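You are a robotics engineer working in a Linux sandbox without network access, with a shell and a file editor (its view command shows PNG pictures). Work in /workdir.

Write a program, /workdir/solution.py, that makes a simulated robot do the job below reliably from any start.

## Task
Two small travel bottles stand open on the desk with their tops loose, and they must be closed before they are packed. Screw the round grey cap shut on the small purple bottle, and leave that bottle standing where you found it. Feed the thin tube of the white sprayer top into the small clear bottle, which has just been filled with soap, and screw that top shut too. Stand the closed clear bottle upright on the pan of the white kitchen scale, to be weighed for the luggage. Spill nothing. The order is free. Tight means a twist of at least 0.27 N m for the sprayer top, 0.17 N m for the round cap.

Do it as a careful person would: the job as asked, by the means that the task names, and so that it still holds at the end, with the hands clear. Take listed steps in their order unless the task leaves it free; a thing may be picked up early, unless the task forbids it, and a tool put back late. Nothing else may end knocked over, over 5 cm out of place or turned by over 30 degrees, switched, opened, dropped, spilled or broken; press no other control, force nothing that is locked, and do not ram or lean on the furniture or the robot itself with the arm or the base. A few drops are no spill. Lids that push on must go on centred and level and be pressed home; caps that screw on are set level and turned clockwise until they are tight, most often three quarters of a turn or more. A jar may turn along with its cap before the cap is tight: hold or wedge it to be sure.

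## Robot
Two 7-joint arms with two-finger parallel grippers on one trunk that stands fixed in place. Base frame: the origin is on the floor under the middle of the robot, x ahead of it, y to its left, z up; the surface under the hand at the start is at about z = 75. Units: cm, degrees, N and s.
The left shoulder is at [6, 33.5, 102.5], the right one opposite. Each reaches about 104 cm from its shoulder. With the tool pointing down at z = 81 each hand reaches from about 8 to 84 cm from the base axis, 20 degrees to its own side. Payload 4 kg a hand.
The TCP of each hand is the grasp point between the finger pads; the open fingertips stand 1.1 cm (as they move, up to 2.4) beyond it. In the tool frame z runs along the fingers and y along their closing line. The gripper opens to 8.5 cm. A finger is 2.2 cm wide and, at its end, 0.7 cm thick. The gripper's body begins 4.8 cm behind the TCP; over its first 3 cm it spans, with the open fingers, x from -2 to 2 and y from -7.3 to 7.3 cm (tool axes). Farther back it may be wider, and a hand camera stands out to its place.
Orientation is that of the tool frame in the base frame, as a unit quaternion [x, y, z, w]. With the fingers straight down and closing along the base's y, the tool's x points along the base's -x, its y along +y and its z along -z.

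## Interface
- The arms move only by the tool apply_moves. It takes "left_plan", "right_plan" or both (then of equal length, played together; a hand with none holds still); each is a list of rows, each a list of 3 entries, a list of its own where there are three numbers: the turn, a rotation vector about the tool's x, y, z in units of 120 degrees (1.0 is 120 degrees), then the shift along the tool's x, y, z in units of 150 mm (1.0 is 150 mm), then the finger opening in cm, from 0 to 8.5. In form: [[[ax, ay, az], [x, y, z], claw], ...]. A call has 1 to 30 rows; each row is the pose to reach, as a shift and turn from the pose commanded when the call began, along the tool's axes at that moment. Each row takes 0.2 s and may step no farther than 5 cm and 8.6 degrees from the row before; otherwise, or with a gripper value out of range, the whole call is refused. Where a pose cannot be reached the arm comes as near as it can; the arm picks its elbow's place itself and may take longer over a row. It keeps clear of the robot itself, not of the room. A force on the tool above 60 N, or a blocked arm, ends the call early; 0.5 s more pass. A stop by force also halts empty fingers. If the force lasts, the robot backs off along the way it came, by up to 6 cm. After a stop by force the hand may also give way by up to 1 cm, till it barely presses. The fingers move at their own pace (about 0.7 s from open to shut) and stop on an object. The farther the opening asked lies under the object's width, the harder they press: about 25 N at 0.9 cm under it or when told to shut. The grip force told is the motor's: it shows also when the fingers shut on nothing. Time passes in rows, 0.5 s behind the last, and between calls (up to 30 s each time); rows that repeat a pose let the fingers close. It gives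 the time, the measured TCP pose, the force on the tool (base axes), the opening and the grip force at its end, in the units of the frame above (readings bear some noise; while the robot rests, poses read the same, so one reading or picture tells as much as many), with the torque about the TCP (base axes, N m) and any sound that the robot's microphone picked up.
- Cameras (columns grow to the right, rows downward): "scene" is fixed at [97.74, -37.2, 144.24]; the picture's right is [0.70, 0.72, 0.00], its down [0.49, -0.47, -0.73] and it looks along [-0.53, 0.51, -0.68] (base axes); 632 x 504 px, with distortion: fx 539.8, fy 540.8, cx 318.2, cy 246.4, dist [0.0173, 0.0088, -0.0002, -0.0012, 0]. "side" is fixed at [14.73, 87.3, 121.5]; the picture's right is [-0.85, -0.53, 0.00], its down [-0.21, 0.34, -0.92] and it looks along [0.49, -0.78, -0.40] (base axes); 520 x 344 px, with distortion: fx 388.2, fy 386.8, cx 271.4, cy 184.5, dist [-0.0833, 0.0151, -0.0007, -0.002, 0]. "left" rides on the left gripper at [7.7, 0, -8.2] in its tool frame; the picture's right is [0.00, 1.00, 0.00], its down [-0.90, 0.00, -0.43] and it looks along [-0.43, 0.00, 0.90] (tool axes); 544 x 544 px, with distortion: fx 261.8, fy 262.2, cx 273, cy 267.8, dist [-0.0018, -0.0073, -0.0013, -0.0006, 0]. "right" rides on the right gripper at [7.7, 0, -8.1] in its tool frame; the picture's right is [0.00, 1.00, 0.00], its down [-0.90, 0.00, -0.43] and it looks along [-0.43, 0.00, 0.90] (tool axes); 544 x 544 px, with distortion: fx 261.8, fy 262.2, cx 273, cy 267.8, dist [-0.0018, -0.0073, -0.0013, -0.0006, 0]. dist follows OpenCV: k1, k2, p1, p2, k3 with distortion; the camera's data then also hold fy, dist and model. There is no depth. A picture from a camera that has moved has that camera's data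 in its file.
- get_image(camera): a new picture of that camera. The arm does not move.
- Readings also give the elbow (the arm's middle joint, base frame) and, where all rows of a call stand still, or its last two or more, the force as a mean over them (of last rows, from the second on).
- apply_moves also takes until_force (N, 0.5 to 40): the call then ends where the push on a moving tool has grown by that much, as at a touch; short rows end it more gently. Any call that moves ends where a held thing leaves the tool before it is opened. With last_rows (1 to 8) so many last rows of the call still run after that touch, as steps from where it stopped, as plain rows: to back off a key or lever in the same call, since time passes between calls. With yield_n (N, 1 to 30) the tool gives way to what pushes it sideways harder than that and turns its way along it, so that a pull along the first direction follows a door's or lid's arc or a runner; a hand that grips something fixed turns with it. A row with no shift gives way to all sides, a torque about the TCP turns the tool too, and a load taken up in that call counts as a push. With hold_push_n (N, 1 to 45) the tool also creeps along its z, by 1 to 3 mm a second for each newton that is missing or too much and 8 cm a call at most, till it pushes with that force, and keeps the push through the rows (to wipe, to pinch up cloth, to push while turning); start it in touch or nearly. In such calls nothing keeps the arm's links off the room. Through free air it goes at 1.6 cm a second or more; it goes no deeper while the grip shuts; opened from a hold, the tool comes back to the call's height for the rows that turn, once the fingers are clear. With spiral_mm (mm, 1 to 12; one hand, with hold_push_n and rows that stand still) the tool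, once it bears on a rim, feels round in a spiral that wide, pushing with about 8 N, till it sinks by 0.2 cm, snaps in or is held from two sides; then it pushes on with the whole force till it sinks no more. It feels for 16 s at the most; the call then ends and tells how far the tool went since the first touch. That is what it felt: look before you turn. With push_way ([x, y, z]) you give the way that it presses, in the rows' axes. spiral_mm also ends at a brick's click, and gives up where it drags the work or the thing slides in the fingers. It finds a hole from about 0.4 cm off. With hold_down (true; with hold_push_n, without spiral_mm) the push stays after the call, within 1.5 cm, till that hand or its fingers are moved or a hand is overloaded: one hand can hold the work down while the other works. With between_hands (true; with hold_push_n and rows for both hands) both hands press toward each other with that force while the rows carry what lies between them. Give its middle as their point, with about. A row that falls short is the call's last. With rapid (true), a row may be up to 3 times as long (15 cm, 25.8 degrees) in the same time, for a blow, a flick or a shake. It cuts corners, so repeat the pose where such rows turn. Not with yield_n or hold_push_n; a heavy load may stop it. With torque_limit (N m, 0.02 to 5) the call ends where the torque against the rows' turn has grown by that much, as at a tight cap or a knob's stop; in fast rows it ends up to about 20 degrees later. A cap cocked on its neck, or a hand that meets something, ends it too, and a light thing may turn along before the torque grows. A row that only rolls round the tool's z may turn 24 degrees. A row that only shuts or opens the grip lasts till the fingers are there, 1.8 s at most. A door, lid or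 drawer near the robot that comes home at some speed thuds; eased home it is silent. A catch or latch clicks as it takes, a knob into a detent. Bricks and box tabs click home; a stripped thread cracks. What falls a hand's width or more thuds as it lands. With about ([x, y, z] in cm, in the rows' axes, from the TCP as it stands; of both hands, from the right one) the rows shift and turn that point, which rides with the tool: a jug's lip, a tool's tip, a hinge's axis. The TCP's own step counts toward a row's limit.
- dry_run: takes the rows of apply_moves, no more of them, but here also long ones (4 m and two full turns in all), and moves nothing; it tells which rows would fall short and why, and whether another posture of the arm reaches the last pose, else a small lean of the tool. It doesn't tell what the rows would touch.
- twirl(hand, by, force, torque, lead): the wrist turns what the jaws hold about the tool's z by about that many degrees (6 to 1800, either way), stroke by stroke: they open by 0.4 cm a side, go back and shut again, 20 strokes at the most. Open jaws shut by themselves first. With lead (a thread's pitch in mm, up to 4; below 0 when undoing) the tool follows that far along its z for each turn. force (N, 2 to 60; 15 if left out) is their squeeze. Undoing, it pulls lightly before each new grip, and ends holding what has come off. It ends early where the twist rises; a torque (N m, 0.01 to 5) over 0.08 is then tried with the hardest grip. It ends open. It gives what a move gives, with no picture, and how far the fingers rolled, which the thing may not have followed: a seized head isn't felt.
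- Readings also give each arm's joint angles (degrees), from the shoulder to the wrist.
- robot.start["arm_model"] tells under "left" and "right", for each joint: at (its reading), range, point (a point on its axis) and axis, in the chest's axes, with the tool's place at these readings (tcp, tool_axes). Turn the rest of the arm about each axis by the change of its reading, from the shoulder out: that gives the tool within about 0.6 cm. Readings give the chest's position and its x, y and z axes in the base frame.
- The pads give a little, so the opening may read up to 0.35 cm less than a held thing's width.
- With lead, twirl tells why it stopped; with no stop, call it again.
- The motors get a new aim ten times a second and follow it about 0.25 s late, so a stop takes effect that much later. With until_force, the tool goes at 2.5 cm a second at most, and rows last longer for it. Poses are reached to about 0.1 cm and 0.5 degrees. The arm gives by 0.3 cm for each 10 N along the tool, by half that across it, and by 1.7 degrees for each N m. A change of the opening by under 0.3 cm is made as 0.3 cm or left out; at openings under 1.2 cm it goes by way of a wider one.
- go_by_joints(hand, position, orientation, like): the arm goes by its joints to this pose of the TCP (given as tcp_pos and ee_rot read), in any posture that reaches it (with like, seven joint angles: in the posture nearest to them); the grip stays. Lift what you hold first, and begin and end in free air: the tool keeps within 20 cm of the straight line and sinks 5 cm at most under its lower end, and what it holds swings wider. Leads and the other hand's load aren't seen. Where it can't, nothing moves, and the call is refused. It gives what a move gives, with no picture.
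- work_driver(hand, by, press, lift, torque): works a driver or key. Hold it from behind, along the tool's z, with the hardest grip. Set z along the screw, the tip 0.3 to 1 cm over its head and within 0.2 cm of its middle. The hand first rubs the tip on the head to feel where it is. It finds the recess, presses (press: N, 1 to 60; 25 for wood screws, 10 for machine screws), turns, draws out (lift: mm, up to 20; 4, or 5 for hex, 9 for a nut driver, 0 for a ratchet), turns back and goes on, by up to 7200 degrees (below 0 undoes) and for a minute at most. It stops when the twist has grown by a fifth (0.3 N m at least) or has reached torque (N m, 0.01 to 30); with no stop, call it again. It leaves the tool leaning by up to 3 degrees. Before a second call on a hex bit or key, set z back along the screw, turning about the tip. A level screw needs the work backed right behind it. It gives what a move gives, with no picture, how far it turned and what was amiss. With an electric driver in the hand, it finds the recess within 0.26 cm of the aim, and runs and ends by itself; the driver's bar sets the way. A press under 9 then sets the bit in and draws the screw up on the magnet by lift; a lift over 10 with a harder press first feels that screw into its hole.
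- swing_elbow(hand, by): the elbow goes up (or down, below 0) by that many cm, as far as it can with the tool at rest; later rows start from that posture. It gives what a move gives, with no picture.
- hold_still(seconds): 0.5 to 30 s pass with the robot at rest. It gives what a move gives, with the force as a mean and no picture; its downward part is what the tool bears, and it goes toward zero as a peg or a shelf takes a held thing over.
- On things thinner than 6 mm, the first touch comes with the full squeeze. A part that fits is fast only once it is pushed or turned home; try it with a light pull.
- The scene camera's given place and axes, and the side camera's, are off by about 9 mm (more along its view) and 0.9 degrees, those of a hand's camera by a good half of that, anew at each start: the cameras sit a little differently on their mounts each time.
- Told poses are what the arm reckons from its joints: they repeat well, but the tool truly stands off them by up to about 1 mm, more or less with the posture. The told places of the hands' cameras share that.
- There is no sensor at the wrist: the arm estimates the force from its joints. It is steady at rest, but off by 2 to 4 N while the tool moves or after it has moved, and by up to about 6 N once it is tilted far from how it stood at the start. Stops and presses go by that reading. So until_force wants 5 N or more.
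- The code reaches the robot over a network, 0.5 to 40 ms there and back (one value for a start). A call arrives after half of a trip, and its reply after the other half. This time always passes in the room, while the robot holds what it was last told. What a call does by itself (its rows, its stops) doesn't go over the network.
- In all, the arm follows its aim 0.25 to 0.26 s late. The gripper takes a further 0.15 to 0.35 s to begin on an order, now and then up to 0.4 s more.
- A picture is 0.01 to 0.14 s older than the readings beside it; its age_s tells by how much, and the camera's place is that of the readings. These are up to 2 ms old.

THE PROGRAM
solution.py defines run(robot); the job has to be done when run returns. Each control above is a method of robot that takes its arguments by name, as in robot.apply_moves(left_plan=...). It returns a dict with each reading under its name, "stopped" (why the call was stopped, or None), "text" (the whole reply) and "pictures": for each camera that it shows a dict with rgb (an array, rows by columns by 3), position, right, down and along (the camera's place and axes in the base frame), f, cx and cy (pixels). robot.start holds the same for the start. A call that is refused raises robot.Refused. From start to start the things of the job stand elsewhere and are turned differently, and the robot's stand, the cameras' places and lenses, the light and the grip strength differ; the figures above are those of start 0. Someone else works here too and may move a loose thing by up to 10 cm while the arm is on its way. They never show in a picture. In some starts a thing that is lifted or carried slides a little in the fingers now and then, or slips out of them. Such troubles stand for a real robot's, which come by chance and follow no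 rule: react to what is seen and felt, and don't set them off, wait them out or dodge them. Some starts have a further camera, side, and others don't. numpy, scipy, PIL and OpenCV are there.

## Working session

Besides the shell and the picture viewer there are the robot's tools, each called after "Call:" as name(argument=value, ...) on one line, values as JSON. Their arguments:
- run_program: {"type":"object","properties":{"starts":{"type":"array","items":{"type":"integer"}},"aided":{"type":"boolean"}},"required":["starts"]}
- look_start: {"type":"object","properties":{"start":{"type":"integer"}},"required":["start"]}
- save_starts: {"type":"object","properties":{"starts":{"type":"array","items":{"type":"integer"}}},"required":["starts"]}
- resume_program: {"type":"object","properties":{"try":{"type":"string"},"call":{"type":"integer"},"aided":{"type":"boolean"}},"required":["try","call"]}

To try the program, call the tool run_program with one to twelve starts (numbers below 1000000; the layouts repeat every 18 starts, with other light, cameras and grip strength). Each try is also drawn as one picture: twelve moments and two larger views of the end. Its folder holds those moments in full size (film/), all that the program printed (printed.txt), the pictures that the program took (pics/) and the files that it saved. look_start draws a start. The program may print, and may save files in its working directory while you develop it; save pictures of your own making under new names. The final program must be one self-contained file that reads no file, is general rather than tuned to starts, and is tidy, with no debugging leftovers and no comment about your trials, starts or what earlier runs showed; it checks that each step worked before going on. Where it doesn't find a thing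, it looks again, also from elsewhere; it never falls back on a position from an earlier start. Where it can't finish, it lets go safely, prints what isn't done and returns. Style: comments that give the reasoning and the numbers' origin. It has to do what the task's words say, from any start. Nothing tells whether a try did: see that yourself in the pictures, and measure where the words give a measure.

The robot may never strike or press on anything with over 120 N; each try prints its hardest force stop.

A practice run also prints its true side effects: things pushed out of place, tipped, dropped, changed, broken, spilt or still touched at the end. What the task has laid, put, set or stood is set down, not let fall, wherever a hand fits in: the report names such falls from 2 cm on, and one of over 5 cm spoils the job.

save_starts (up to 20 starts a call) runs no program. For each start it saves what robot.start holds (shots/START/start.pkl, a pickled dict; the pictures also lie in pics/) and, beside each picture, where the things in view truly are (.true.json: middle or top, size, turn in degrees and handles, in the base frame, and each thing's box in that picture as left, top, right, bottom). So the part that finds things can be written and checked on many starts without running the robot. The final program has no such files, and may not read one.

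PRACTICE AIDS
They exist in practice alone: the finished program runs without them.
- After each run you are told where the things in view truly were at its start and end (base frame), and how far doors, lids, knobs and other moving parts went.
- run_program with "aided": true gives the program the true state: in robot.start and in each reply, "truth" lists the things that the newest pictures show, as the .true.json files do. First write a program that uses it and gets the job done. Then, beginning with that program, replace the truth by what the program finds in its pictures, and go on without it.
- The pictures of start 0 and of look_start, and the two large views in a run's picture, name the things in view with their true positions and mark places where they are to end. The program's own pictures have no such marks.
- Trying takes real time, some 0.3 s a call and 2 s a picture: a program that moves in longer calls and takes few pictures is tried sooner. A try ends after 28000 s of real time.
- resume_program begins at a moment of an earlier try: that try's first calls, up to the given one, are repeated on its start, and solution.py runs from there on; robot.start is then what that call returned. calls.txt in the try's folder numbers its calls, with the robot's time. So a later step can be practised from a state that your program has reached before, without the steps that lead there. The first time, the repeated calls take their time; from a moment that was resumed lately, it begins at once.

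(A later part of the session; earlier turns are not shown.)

```bash
cd /workdir; cat > tab.py <<'E'
import pickle,json,glob
for i in range(18):
    s=pickle.load(open(f'shots/{i}/start.pkl','rb'))
    T={}
    seen={}
    for c in s['pictures']:
        for t in json.load(open(f'shots/{i}/pics/000_{c}.true.json'))['things']:
            T[t['name']]=t; seen.setdefault(t['name'],[]).append(c[:2])
    print(i,list(s['pictures']),s['left_tcp_pos'],s['right_tcp_pos'],s['chest position'],s['chest axes'][0], s['pictures']['scene']['position'], s['left_ee_rot'])
    for n,t in sorted(T.items()):
        print('   ',n,t.get('centre',t.get('top')),t.get('size'),t.get('yaw'),t.get('tilt'),t.get('foot_top_z'),t.get('axis'),seen[n])
E
python3 tab.py
python3 -c "
import pickle,cv2,numpy as np
for cam in ['scene','right','left']:
  for k in range(3):
    ims=[]
    for i in range(6*k,6*k+6):
        s=pickle.load(open(f'shots/{i}/start.pkl','rb'))
        im=s['pictures'][cam]['rgb'][:,:,::-1].copy()
        print(cam,i,im.shape)
        im=cv2.resize(im,(632,504) if cam=='scene' else (544,544))
        cv2.putText(im,str(i),(10,30),0,1,(0,255,255),2)
        ims.append(im)
    cv2.imwrite(f'/tmp/m_{cam}{k}.png',np.vstack([np.hstack(ims[:3]),np.hstack(ims[3:])]))
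" | sort | uniq | awk '{print $1,$3,$4}' | sort | uniq -c
```

```text
0 ['scene', 'right', 'left', 'side'] [41.23, 20.33, 110.96] [44.75, -10.51, 106.47] [-0.01, -0.01, 102.47] [1.0, -0.0002, 0.0] [ 97.74 -37.2  144.24] [0.001, 1.0, 0.0, 0.0]
    clear sprayer hood [66.5, -2.1, 76.1] [2.0, 1.9, 2.4] -24.0 97 [74.6, 77.6] None ['sc', 'ri', 'le', 'si']
    cooling lotion bottle [61.6, 26.1, 78.7] [3.2, 3.2, 7.5] -15.0 0 [75.0, 82.5] None ['sc', 'ri', 'le', 'si']
    kitchen scale pan [59.8, 47.2, 76.8] [14.6, 14.0] -90.0 None None None ['sc', 'ri', 'le', 'si']
    kitchen scale tare button [49.4, 41.7, 76.9] None None None None [0.0, 0.0, -1.0] ['sc', 'ri', 'le', 'si']
    round cap [52.0, -7.0, 76.5] [3.1, 3.0, 3.1] -90.0 0 [75.0, 78.1] None ['sc', 'ri', 'le', 'si']
    sprayer button [66.5, -2.2, 76.1] None None None None [0.56, 0.82, 0.12] ['sc', 'ri', 'le', 'si']
    sprayer top [69.1, 1.7, 76.6] [2.5, 2.4, 7.9] -24.0 97 [74.5, 78.8] None ['sc', 'ri', 'le', 'si']
    travel spray bottle [71.3, -15.9, 78.9] [2.9, 2.9, 7.8] -140.0 0 [75.0, 82.8] None ['sc', 'ri', 'le', 'si']
1 ['scene', 'right', 'left', 'side'] [40.49, 21.85, 109.5] [43.18, -15.82, 105.5] [0.0, -0.0, 102.5] [1.0, 0.0, 0.0] [103.27 -43.9  137.14] [0.0, 1.0, 0.0, 0.0]
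    clear sprayer hood [71.5, -2.1, 76.1] [2.0, 1.9, 2.4] -24.0 97 [74.6, 77.6] None ['sc', 'ri', 'le', 'si']
    cooling lotion bottle [68.8, 9.7, 78.7] [3.2, 3.2, 7.5] 44.0 0 [75.0, 82.5] None ['sc', 'ri', 'le', 'si']
    kitchen scale [63.0, 36.8, 75.9] [17.0, 22.0, 1.8] -90.0 0 [75.0, 76.8] None ['sc', 'ri', 'le', 'si']
    kitchen scale pan [64.8, 36.8, 76.8] [14.6, 14.0] -90.0 None None None ['sc', 'ri', 'le', 'si']
    kitchen scale tare button [54.4, 31.3, 76.9] None None None None [0.0, 0.0, -1.0] ['sc', 'ri', 'le', 'si']
    round cap [57.0, -7.0, 76.5] [3.1, 3.0, 3.1] -90.0 0 [75.0, 78.1] None ['sc', 'ri', 'le', 'si']
    sprayer button [71.5, -2.2, 76.1] None None None None [0.56, 0.82, 0.12] ['sc', 'ri', 'le', 'si']
    sprayer top [74.1, 1.7, 76.6] [2.5, 2.4, 7.9] -24.0 97 [74.5, 78.8] None ['sc', 'ri', 'le', 'si']
    travel spray bottle [86.1, -8.6, 78.9] [2.9, 2.9, 7.8] -11.0 0 [75.0, 82.8] None ['sc', 'ri', 'le', 'si']
2 ['scene', 'right', 'left', 'side'] [44.48, 11.89, 110.5] [40.46, -21.8, 110.72] [-0.02, 0.02, 102.48] [1.0, -0.0002, 0.0] [ 84.98 -31.52 157.47] [-0.001, 1.0, -0.001, 0.001]
    clear sprayer hood [66.5, -2.1, 76.1] [2.0, 1.9, 2.4] -24.0 97 [74.6, 77.6] None ['sc', 'ri', 'le', 'si']
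    cooling lotion bottle [43.4, 3.9, 78.7] [3.2, 3.2, 7.5] -97.0 0 [75.0, 82.5] None ['sc', 'ri', 'le', 'si']
    kitchen scale [58.0, 15.9, 75.9] [17.0, 22.0, 1.8] -90.0 0 [75.0, 76.8] None ['sc', 'ri', 'le', 'si']
    kitchen scale pan [59.8, 15.9, 76.8] [14.6, 14.0] -90.0 None None None ['sc', 'ri', 'le', 'si']
    kitchen scale tare button [49.4, 10.4, 76.9] None None None None [0.0, 0.0, -1.0] ['sc', 'ri', 'le', 'si']
    round cap [52.0, -7.0, 76.5] [3.1, 3.0, 3.1] -90.0 0 [75.0, 78.1] None ['sc', 'ri', 'le', 'si']
    sprayer button [66.5, -2.2, 76.1] None None None None [0.56, 0.82, 0.12] ['sc', 'ri', 'le', 'si']
    sprayer top [69.1, 1.7, 76.6] [2.5, 2.4, 7.9] -24.0 97 [74.5, 78.8] None ['sc', 'ri', 'le', 'si']
    travel spray bottle [76.7, -12.1, 78.9] [2.9, 2.9, 7.8] -172.0 0 [75.0, 82.8] None ['sc', 'ri', 'le', 'si']
3 ['scene', 'right', 'left', 'side'] [44.68, 10.95, 106.02] [45.55, -29.59, 106.77] [-0.02, 0.01, 102.47] [1.0, -0.0002, 0.0] [ 84.02  42.91 146.31] [0.0, 1.0, 0.0, 0.0]
    clear sprayer hood [66.5, -12.1, 76.1] [2.0, 1.9, 2.4] -24.0 97 [74.6, 77.6] None ['sc', 'ri', 'le', 'si']
    cooling lotion bottle [44.5, -7.9, 78.7] [3.2, 3.2, 7.5] -68.0 0 [75.0, 82.5] None ['sc', 'ri', 'le', 'si']
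    kitchen scale [58.0, 5.3, 75.9] [17.0, 22.0, 1.8] -90.0 0 [75.0, 76.8] None ['sc', 'ri', 'le', 'si']
    kitchen scale pan [59.8, 5.3, 76.8] [14.6, 14.0] -90.0 None None None ['sc', 'ri', 'le', 'si']
    kitchen scale tare button [49.4, -0.2, 76.9] None None None None [0.0, 0.0, -1.0] ['sc', 'ri', 'le', 'si']
    round cap [52.0, -17.0, 76.5] [3.1, 3.0, 3.1] -90.0 0 [75.0, 78.1] None ['sc', 'ri', 'le', 'si']
    sprayer button [66.5, -12.2, 76.1] None None None None [0.56, 0.82, 0.12] ['sc', 'ri', 'le', 'si']
    sprayer top [69.1, -8.3, 76.6] [2.5, 2.4, 7.9] -24.0 97 [74.5, 78.8] None ['sc', 'ri', 'le', 'si']
    travel spray bottle [81.2, 1.4, 78.9] [2.9, 2.9, 7.8] 166.0 0 [75.0, 82.8] None ['sc', 'ri', 'le', 'si']
4 ['scene', 'right', 'left', 'side'] [45.07, 9.15, 107.68] [41.69, -34.9, 110.99] [0.0, -0.0, 102.47] [1.0, -0.0002, 0.0] [ 92.22  -1.66 151.86] [-0.001, 1.0, -0.001, 0.0]
    clear sprayer hood [61.5, -12.1, 76.1] [2.0, 1.9, 2.4] -24.0 97 [74.6, 77.6] None ['sc', 'ri', 'le', 'si']
    cooling lotion bottle [36.9, -27.7, 78.7] [3.2, 3.2, 7.5] 77.0 0 [75.0, 82.5] None ['sc', 'ri', 'le', 'si']
    kitchen scale [53.0, 1.5, 75.9] [17.0, 22.0, 1.8] -90.0 0 [75.0, 76.8] None ['sc', 'ri', 'le', 'si']
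    kitchen scale pan [54.8, 1.5, 76.8] [14.6, 14.0] -90.0 None None None ['sc', 'ri', 'le', 'si']
    kitchen scale tare button [44.4, -4.0, 76.9] None None None None [0.0, 0.0, -1.0] ['sc', 'ri', 'le', 'si']
    round cap [47.0, -17.0, 76.5] [3.1, 3.0, 3.1] -90.0 0 [75.0, 78.1] None ['sc', 'ri', 'le', 'si']
    sprayer button [61.5, -12.2, 76.1] None None None None [0.56, 0.82, 0.12] ['sc', 'ri', 'le', 'si']
    sprayer top [64.1, -8.3, 76.6] [2.5, 2.4, 7.9] -24.0 97 [74.5, 78.8] None ['sc', 'ri', 'le', 'si']
    travel spray bottle [70.2, -5.6, 78.9] [2.9, 2.9, 7.8] 4.0 0 [75.0, 82.8] None ['sc', 'ri', 'le', 'si']
5 ['scene', 'right', 'left', 'side'] [54.19, 3.34, 107.74] [47.27, -40.71, 102.28] [-0.01, 0.01, 102.48] [1.0, -0.0002, 0.0] [104.5    7.63 148.79] [0.0, 1.0, 0.0, 0.0]
    clear sprayer hood [66.5, -12.1, 76.1] [2.0, 1.9, 2.4] -24.0 97 [74.6, 77.6] None ['sc', 'ri', 'le', 'si']
    cooling lotion bottle [44.5, -17.6, 78.7] [3.2, 3.2, 7.5] 137.0 0 [75.0, 82.5] None ['sc', 'ri', 'le', 'si']
    kitchen scale [58.0, 5.1, 75.9] [17.0, 22.0, 1.8] -90.0 0 [75.0, 76.8] None ['sc', 'ri', 'le', 'si']
    kitchen scale pan [59.8, 5.1, 76.8] [14.6, 14.0] -90.0 None None None ['sc', 'ri', 'le', 'si']
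    kitchen scale tare button [49.4, -0.4, 76.9] None None None None [0.0, 0.0, -1.0] ['sc', 'ri', 'le', 'si']
    round cap [52.0, -17.0, 76.5] [3.1, 3.0, 3.1] -90.0 0 [75.0, 78.1] None ['sc', 'ri', 'le', 'si']
    sprayer button [66.5, -12.2, 76.1] None None None None [0.56, 0.82, 0.12] ['sc', 'ri', 'le', 'si']
    sprayer top [69.1, -8.3, 76.6] [2.5, 2.4, 7.9] -24.0 97 [74.5, 78.8] None ['sc', 'ri', 'le', 'si']
    travel spray bottle [77.5, -29.3, 78.9] [2.9, 2.9, 7.8] 139.0 0 [75.0, 82.8] None ['sc', 'ri', 'le', 'si']
6 ['scene', 'right', 'left', 'side'] [50.77, 19.39, 102.82] [50.24, -20.82, 103.14] [-0.0, 0.0, 102.49] [1.0, -0.0002, 0.0] [ 95.1   51.3  159.36] [0.0, 1.0, 0.0, 0.0]
    clear sprayer hood [71.5, -7.1, 76.1] [2.0, 1.9, 2.4] -24.0 97 [74.6, 77.6] None ['sc', 'ri', 'le', 'si']
    cooling lotion bottle [68.0, 5.6, 78.7] [3.2, 3.2, 7.5] -70.0 0 [75.0, 82.5] None ['sc', 'ri', 'le', 'si']
    kitchen scale [63.0, 40.9, 75.9] [17.0, 22.0, 1.8] -90.0 0 [75.0, 76.8] None ['sc', 'ri', 'le', 'si']
    kitchen scale pan [64.8, 40.9, 76.8] [14.6, 14.0] -90.0 None None None ['sc', 'ri', 'le', 'si']
    kitchen scale tare button [54.4, 35.4, 76.9] None None None None [0.0, 0.0, -1.0] ['sc', 'ri', 'le', 'si']
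    right desk drawer [64.0, -5.3, 64.9] None None None None [-1.0, 0.0, 0.0] ['sc', 'ri', 'le', 'si']
    round cap [57.0, -12.0, 76.5] [3.1, 3.0, 3.1] -90.0 0 [75.0, 78.1] None ['sc', 'ri', 'le', 'si']
    sprayer button [71.5, -7.2, 76.1] None None None None [0.56, 0.82, 0.12] ['sc', 'ri', 'le', 'si']
    sprayer top [74.1, -3.3, 76.6] [2.5, 2.4, 7.9] -24.0 97 [74.5, 78.8] None ['sc', 'ri', 'le', 'si']
    travel spray bottle [76.5, -15.9, 78.9] [2.9, 2.9, 7.8] 142.0 0 [75.0, 82.8] None ['sc', 'ri', 'le', 'si']
7 ['scene', 'right', 'left', 'side'] [50.71, 19.55, 103.54] [50.63, -19.74, 101.98] [-0.0, -0.01, 102.49] [1.0, -0.0002, 0.0] [100.32  -5.8  157.03] [0.0, 1.0, 0.0, 0.0]
    clear sprayer hood [66.5, -2.1, 76.1] [2.0, 1.9, 2.4] -24.0 97 [74.6, 77.6] None ['sc', 'ri', 'le', 'si']
    cooling lotion bottle [45.4, 11.0, 78.7] [3.2, 3.2, 7.5] 105.0 0 [75.0, 82.5] None ['sc', 'ri', 'le', 'si']
    crumpled tissue [82.2, 31.9, 75.7] None None None None None ['sc', 'ri', 'le', 'si']
    hand soap bottle collar [93.4, -19.3, 83.6] [3.3, 3.2, 15.6] -132.0 0 [75.8, 91.4] None ['sc', 'ri', 'le', 'si']
    hand soap pump [92.6, -18.6, 93.7] None None None None [0.0, 0.0, -1.0] ['sc', 'ri', 'le', 'si']
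    kitchen scale [58.0, 38.1, 75.9] [17.0, 22.0, 1.8] -90.0 0 [75.0, 76.8] None ['sc', 'ri', 'le', 'si']
    kitchen scale pan [59.8, 38.1, 76.8] [14.6, 14.0] -90.0 None None None ['sc', 'ri', 'le', 'si']
    kitchen scale tare button [49.4, 32.6, 76.9] None None None None [0.0, 0.0, -1.0] ['sc', 'ri', 'le', 'si']
    right desk drawer [59.0, -0.3, 64.9] None None None None [-1.0, 0.0, 0.0] ['sc', 'ri', 'le', 'si']
    round cap [52.0, -7.0, 76.5] [3.1, 3.0, 3.1] -90.0 0 [75.0, 78.1] None ['sc', 'ri', 'le', 'si']
    sprayer button [66.5, -2.2, 76.1] None None None None [0.56, 0.82, 0.12] ['sc', 'ri', 'le', 'si']
    sprayer top [69.1, 1.7, 76.6] [2.5, 2.4, 7.9] -24.0 97 [74.5, 78.8] None ['sc', 'ri', 'le', 'si']
    travel spray bottle [78.2, -6.2, 78.9] [2.9, 2.9, 7.8] 57.0 0 [75.0, 82.8] None ['sc', 'ri', 'le', 'si']
8 ['scene', 'right', 'left', 'side'] [40.36, 21.98, 110.89] [48.8, -23.87, 103.7] [-0.01, -0.01, 102.49] [1.0, -0.0002, 0.0] [ 93.4  -31.2  149.75] [0.001, 1.0, 0.0, 0.0]
    clear sprayer hood [71.5, -7.1, 76.1] [2.0, 1.9, 2.4] -24.0 97 [74.6, 77.6] None ['sc', 'ri', 'le', 'si']
    cooling lotion bottle [49.2, 9.6, 78.7] [3.2, 3.2, 7.5] 38.0 0 [75.0, 82.5] None ['sc', 'ri', 'le', 'si']
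    kitchen scale [58.9, 24.0, 75.9] [17.0, 22.0, 1.8] -90.0 0 [75.0, 76.8] None ['sc', 'ri', 'le', 'si']
    kitchen scale pan [60.7, 24.0, 76.8] [14.6, 14.0] -90.0 None None None ['sc', 'ri', 'le', 'si']
    kitchen scale tare button [50.3, 18.5, 76.9] None None None None [0.0, 0.0, -1.0] ['sc', 'ri', 'le', 'si']
    round cap [57.0, -12.0, 76.5] [3.1, 3.0, 3.1] -90.0 0 [75.0, 78.1] None ['sc', 'ri', 'le', 'si']
    sprayer button [71.5, -7.2, 76.1] None None None None [0.56, 0.82, 0.12] ['sc', 'ri', 'le', 'si']
    sprayer top [74.1, -3.3, 76.6] [2.5, 2.4, 7.9] -24.0 97 [74.5, 78.8] None ['sc', 'ri', 'le', 'si']
    travel spray bottle [80.4, -0.2, 78.9] [2.9, 2.9, 7.8] 158.0 0 [75.0, 82.8] None ['sc', 'ri', 'le', 'si']
9 ['scene', 'right', 'left', 'side'] [51.47, 17.4, 103.41] [42.7, -17.18, 107.41] [0.02, -0.0, 102.47] [1.0, -0.0002, 0.0] [101.4  -45.77 138.33] [-0.002, 1.0, -0.001, -0.001]
    clear sprayer hood [71.5, -7.1, 76.1] [2.0, 1.9, 2.4] -24.0 97 [74.6, 77.6] None ['sc', 'ri', 'le', 'si']
    cooling lotion bottle [62.5, 6.3, 78.7] [3.2, 3.2, 7.5] 104.0 0 [75.0, 82.5] None ['sc', 'ri', 'le', 'si']
    kitchen scale [53.2, 24.0, 75.9] [17.0, 22.0, 1.8] -90.0 0 [75.0, 76.8] None ['sc', 'ri', 'le', 'si']
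    kitchen scale pan [55.0, 24.0, 76.8] [14.6, 14.0] -90.0 None None None ['sc', 'ri', 'le', 'si']
    kitchen scale tare button [44.6, 18.5, 76.9] None None None None [0.0, 0.0, -1.0] ['sc', 'ri', 'le', 'si']
    round cap [57.0, -12.0, 76.5] [3.1, 3.0, 3.1] -90.0 0 [75.0, 78.1] None ['sc', 'ri', 'le', 'si']
    sprayer button [71.5, -7.2, 76.1] None None None None [0.56, 0.82, 0.12] ['sc', 'ri', 'le', 'si']
    sprayer top [74.1, -3.3, 76.6] [2.5, 2.4, 7.9] -24.0 97 [74.5, 78.8] None ['sc', 'ri', 'le', 'si']
    travel spray bottle [90.4, 1.7, 78.9] [2.9, 2.9, 7.8] 91.0 0 [75.0, 82.8] None ['sc', 'ri', 'le', 'si']
10 ['scene', 'right', 'left', 'side'] [45.0, 9.53, 110.44] [42.82, -33.53, 105.64] [-0.0, 0.0, 102.48] [1.0, -0.0002, 0.0] [ 80.24 -57.62 147.52] [0.0, 1.0, 0.0, 0.0]
    clear sprayer hood [66.5, -7.1, 76.1] [2.0, 1.9, 2.4] -24.0 97 [74.6, 77.6] None ['sc', 'ri', 'le', 'si']
    cooling lotion bottle [58.1, -31.5, 78.7] [3.2, 3.2, 7.5] 142.0 0 [75.0, 82.5] None ['sc', 'ri', 'le', 'si']
    kitchen scale [58.0, 10.8, 75.9] [17.0, 22.0, 1.8] -90.0 0 [75.0, 76.8] None ['sc', 'ri', 'le', 'si']
    kitchen scale pan [59.8, 10.8, 76.8] [14.6, 14.0] -90.0 None None None ['sc', 'ri', 'le', 'si']
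    kitchen scale tare button [49.4, 5.3, 76.9] None None None None [0.0, 0.0, -1.0] ['sc', 'ri', 'le', 'si']
    round cap [52.0, -12.0, 76.5] [3.1, 3.0, 3.1] -90.0 0 [75.0, 78.1] None ['sc', 'ri', 'le', 'si']
    sprayer button [66.5, -7.2, 76.1] None None None None [0.56, 0.82, 0.12] ['sc', 'ri', 'le', 'si']
    sprayer top [69.1, -3.3, 76.6] [2.5, 2.4, 7.9] -24.0 97 [74.5, 78.8] None ['sc', 'ri', 'le', 'si']
    travel spray bottle [78.5, -7.6, 78.9] [2.9, 2.9, 7.8] 138.0 0 [75.0, 82.8] None ['sc', 'ri', 'le', 'si']
11 ['scene', 'right', 'left', 'side'] [43.26, 15.69, 105.57] [40.7, -21.32, 108.41] [-0.02, 0.01, 102.47] [1.0, -0.0002, 0.0] [105.71 -58.48 133.82] [0.001, 1.0, 0.001, 0.0]
    clear sprayer hood [71.5, -2.1, 76.1] [2.0, 1.9, 2.4] -24.0 97 [74.6, 77.6] None ['sc', 'ri', 'le', 'si']
    cooling lotion bottle [63.2, -29.3, 78.7] [3.2, 3.2, 7.5] 14.0 0 [75.0, 82.5] None ['sc', 'ri', 'le', 'si']
    kitchen scale [63.0, 10.1, 75.9] [17.0, 22.0, 1.8] -90.0 0 [75.0, 76.8] None ['sc', 'ri', 'le', 'si']
    kitchen scale pan [64.8, 10.1, 76.8] [14.6, 14.0] -90.0 None None None ['sc', 'ri', 'le', 'si']
    kitchen scale tare button [54.4, 4.6, 76.9] None None None None [0.0, 0.0, -1.0] ['sc', 'ri', 'le', 'si']
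    round cap [57.0, -7.0, 76.5] [3.1, 3.0, 3.1] -90.0 0 [75.0, 78.1] None ['sc', 'ri', 'le', 'si']
    sprayer button [71.5, -2.2, 76.1] None None None None [0.56, 0.82, 0.12] ['sc', 'ri', 'le', 'si']
    sprayer top [74.1, 1.7, 76.6] [2.5, 2.4, 7.9] -24.0 97 [74.5, 78.8] None ['sc', 'ri', 'le', 'si']
    travel spray bottle [80.6, 18.8, 78.9] [2.9, 2.9, 7.8] 91.0 0 [75.0, 82.8] None ['sc', 'ri', 'le', 'si']
12 ['scene', 'right', 'left', 'side'] [49.54, 31.45, 103.19] [43.42, -15.1, 110.47] [-0.01, 0.02, 102.49] [1.0, -0.0002, 0.0] [101.64   4.62 152.29] [0.0, 1.0, 0.0, 0.001]
    clear sprayer hood [61.5, -2.1, 76.1] [2.0, 1.9, 2.4] -24.0 97 [74.6, 77.6] None ['sc', 'ri', 'le', 'si']
    cooling lotion bottle [51.9, 14.8, 78.7] [3.2, 3.2, 7.5] 130.0 0 [75.0, 82.5] None ['sc', 'ri', 'le', 'si']
    crumpled tissue [77.2, 31.9, 75.7] None None None None None ['sc', 'ri', 'le', 'si']
    kitchen scale [42.9, 29.0, 75.9] [17.0, 22.0, 1.8] -90.0 0 [75.0, 76.8] None ['sc', 'ri', 'le', 'si']
    kitchen scale pan [44.7, 29.0, 76.8] [14.6, 14.0] -90.0 None None None ['sc', 'ri', 'le', 'si']
    kitchen scale tare button [34.3, 23.5, 76.9] None None None None [0.0, 0.0, -1.0] ['sc', 'ri', 'le', 'si']
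    round cap [47.0, -7.0, 76.5] [3.1, 3.0, 3.1] -90.0 0 [75.0, 78.1] None ['sc', 'ri', 'le', 'si']
    sprayer button [61.5, -2.2, 76.1] None None None None [0.56, 0.82, 0.12] ['sc', 'ri', 'le', 'si']
    sprayer top [64.1, 1.7, 76.6] [2.5, 2.4, 7.9] -24.0 97 [74.5, 78.8] None ['sc', 'ri', 'le', 'si']
    tissue [75.8, 52.9, 75.4] None None None None None ['sc', 'ri', 'le', 'si']
    travel spray bottle [76.6, 5.4, 78.9] [2.9, 2.9, 7.8] -104.0 0 [75.0, 82.8] None ['sc', 'ri', 'le', 'si']
13 ['scene', 'right', 'left', 'side'] [41.45, 19.91, 108.96] [43.42, -15.01, 107.92] [-0.0, -0.0, 102.48] [1.0, -0.0002, 0.0] [107.89 -35.78 140.49] [0.0, 1.0, 0.0, 0.0]
    clear sprayer hood [71.5, -7.1, 76.1] [2.0, 1.9, 2.4] -24.0 97 [74.6, 77.6] None ['sc', 'ri', 'le', 'si']
    cooling lotion bottle [66.9, 28.1, 78.7] [3.2, 3.2, 7.5] -141.0 0 [75.0, 82.5] None ['sc', 'ri', 'le', 'si']
    kitchen scale [63.0, 40.4, 75.9] [17.0, 22.0, 1.8] -90.0 0 [75.0, 76.8] None ['sc', 'ri', 'le', 'si']
    kitchen scale pan [64.8, 40.4, 76.8] [14.6, 14.0] -90.0 None None None ['sc', 'ri', 'le', 'si']
    kitchen scale tare button [54.4, 34.9, 76.9] None None None None [0.0, 0.0, -1.0] ['sc', 'ri', 'le', 'si']
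    round cap [57.0, -12.0, 76.5] [3.1, 3.0, 3.1] -90.0 0 [75.0, 78.1] None ['sc', 'ri', 'le', 'si']
    sprayer button [71.5, -7.2, 76.1] None None None None [0.56, 0.82, 0.12] ['sc', 'ri', 'le', 'si']
    sprayer top [74.1, -3.3, 76.6] [2.5, 2.4, 7.9] -24.0 97 [74.5, 78.8] None ['sc', 'ri', 'le', 'si']
    travel spray bottle [78.9, -11.2, 78.9] [2.9, 2.9, 7.8] -41.0 0 [75.0, 82.8] None ['sc', 'ri', 'le', 'si']
14 ['scene', 'right', 'left', 'side'] [45.5, 6.7, 106.48] [52.34, -47.93, 103.39] [-0.02, -0.0, 102.51] [1.0, -0.0002, 0.0] [ 98.78  40.67 136.11] [0.0, 1.0, 0.0, 0.0]
    clear sprayer hood [68.0, -19.0, 76.1] [2.0, 1.9, 2.4] -67.0 96 [74.7, 77.5] None ['sc', 'ri', 'le', 'si']
    cooling lotion bottle [62.7, -18.2, 78.7] [3.2, 3.2, 7.5] -78.0 0 [75.0, 82.5] None ['sc', 'ri', 'le', 'si']
    kitchen scale [58.0, 10.1, 75.9] [17.0, 22.0, 1.8] -90.0 0 [75.0, 76.8] None ['sc', 'ri', 'le', 'si']
    kitchen scale pan [59.8, 10.1, 76.8] [14.6, 14.0] -90.0 None None None ['sc', 'ri', 'le', 'si']
    kitchen scale tare button [49.4, 4.6, 76.9] None None None None [0.0, 0.0, -1.0] ['sc', 'ri', 'le', 'si']
    round cap [52.0, -17.0, 76.5] [3.1, 3.0, 3.1] -90.0 0 [75.0, 78.1] None ['sc', 'ri', 'le', 'si']
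    sprayer button [68.1, -19.0, 76.1] None None None None [-0.93, -0.34, 0.1] ['sc', 'ri', 'le', 'si']
    sprayer top [63.7, -20.6, 76.5] [2.5, 2.4, 7.9] -67.0 96 [74.5, 78.5] None ['sc', 'ri', 'le', 'si']
    travel spray bottle [74.6, -29.0, 78.9] [2.9, 2.9, 7.8] -109.0 0 [75.0, 82.8] None ['sc', 'ri', 'le', 'si']
15 ['scene', 'right', 'left', 'side'] [50.43, 20.16, 101.12] [42.09, -18.75, 108.51] [-0.0, -0.0, 102.47] [1.0, -0.0002, 0.0] [108.3   34.2  148.05] [0.001, 1.0, 0.0, -0.001]
    clear sprayer hood [71.5, -7.1, 76.1] [2.0, 1.9, 2.4] -24.0 97 [74.6, 77.6] None ['sc', 'ri', 'le', 'si']
    cooling lotion bottle [66.6, 2.3, 78.7] [3.2, 3.2, 7.5] -90.0 0 [75.0, 82.5] None ['sc', 'ri', 'le', 'si']
    kitchen scale [63.0, 13.7, 75.9] [17.0, 22.0, 1.8] -90.0 0 [75.0, 76.8] None ['sc', 'ri', 'le', 'si']
    kitchen scale pan [64.8, 13.7, 76.8] [14.6, 14.0] -90.0 None None None ['sc', 'ri', 'le', 'si']
    kitchen scale tare button [54.4, 8.2, 76.9] None None None None [0.0, 0.0, -1.0] ['sc', 'ri', 'le', 'si']
    round cap [57.0, -12.0, 76.5] [3.1, 3.0, 3.1] -90.0 0 [75.0, 78.1] None ['sc', 'ri', 'le', 'si']
    sprayer button [71.5, -7.2, 76.1] None None None None [0.56, 0.82, 0.12] ['sc', 'ri', 'le', 'si']
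    sprayer top [74.1, -3.3, 76.6] [2.5, 2.4, 7.9] -24.0 97 [74.5, 78.8] None ['sc', 'ri', 'le', 'si']
    travel spray bottle [86.6, -11.3, 78.9] [2.9, 2.9, 7.8] -173.0 0 [75.0, 82.8] None ['sc', 'ri', 'le', 'si']
16 ['scene', 'right', 'left', 'side'] [45.91, 29.06, 107.41] [51.64, -16.91, 103.19] [-0.02, 0.01, 102.49] [1.0, -0.0002, 0.0] [103.37 -20.22 143.15] [0.002, 1.0, 0.001, 0.0]
    clear sprayer hood [66.5, -7.1, 76.1] [2.0, 1.9, 2.4] -24.0 97 [74.6, 77.6] None ['sc', 'ri', 'le', 'si']
    cooling lotion bottle [41.9, 24.3, 78.7] [3.2, 3.2, 7.5] 98.0 0 [75.0, 82.5] None ['sc', 'ri', 'le', 'si']
    hand soap bottle collar [93.4, -24.3, 83.6] [3.3, 3.2, 15.6] -132.0 0 [75.8, 91.4] None ['sc', 'ri', 'le', 'si']
    hand soap pump [92.6, -23.6, 93.7] None None None None [0.0, 0.0, -1.0] ['sc', 'ri', 'le', 'si']
    kitchen scale [58.0, 39.2, 75.9] [17.0, 22.0, 1.8] -90.0 0 [75.0, 76.8] None ['sc', 'ri', 'le', 'si']
    kitchen scale pan [59.8, 39.2, 76.8] [14.6, 14.0] -90.0 None None None ['sc', 'ri', 'le', 'si']
    kitchen scale tare button [49.4, 33.7, 76.9] None None None None [0.0, 0.0, -1.0] ['sc', 'ri', 'le', 'si']
    right desk drawer [59.0, -5.3, 64.9] None None None None [-1.0, 0.0, 0.0] ['sc', 'ri', 'le', 'si']
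    round cap [52.0, -12.0, 76.5] [3.1, 3.0, 3.1] -90.0 0 [75.0, 78.1] None ['sc', 'ri', 'le', 'si']
    sprayer button [66.5, -7.2, 76.1] None None None None [0.56, 0.82, 0.12] ['sc', 'ri', 'le', 'si']
    sprayer top [69.1, -3.3, 76.6] [2.5, 2.4, 7.9] -24.0 97 [74.5, 78.8] None ['sc', 'ri', 'le', 'si']
    travel spray bottle [70.1, 7.5, 78.9] [2.9, 2.9, 7.8] -62.0 0 [75.0, 82.8] None ['sc', 'ri', 'le', 'si']
17 ['scene', 'right', 'left', 'side'] [41.91, 18.83, 108.09] [50.04, -21.14, 101.21] [0.0, 0.0, 102.47] [1.0, -0.0002, 0.0] [ 92.5   48.13 145.94] [0.001, 1.0, 0.0, 0.0]
    clear sprayer hood [66.5, -7.1, 76.1] [2.0, 1.9, 2.4] -24.0 97 [74.6, 77.6] None ['sc', 'ri', 'le', 'si']
    cooling lotion bottle [42.8, 19.9, 78.7] [3.2, 3.2, 7.5] 51.0 0 [75.0, 82.5] None ['sc', 'ri', 'le', 'si']
    hand soap pump [92.6, -23.6, 93.7] None None None None [0.0, 0.0, -1.0] ['sc', 'ri', 'le', 'si']
    kitchen scale [58.0, 30.3, 75.9] [17.0, 22.0, 1.8] -90.0 0 [75.0, 76.8] None ['sc', 'ri', 'le', 'si']
    kitchen scale pan [59.8, 30.3, 76.8] [14.6, 14.0] -90.0 None None None ['sc', 'ri', 'le', 'si']
    kitchen scale tare button [49.4, 24.8, 76.9] None None None None [0.0, 0.0, -1.0] ['sc', 'ri', 'le', 'si']
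    right desk drawer [59.0, -5.3, 64.9] None None None None [-1.0, 0.0, 0.0] ['sc', 'ri', 'le', 'si']
    round cap [52.0, -12.0, 76.5] [3.1, 3.0, 3.1] -90.0 0 [75.0, 78.1] None ['sc', 'ri', 'le', 'si']
    sprayer button [66.5, -7.2, 76.1] None None None None [0.56, 0.82, 0.12] ['sc', 'ri', 'le', 'si']
    sprayer top [69.1, -3.3, 76.6] [2.5, 2.4, 7.9] -24.0 97 [74.5, 78.8] None ['sc', 'ri', 'le', 'si']
    travel spray bottle [74.6, -5.6, 78.9] [2.9, 2.9, 7.8] -100.0 0 [75.0, 82.8] None ['sc', 'ri', 'le', 'si']
     18 left (544, 544,
     18 right (544, 544,
     18 scene (504, 632,
```

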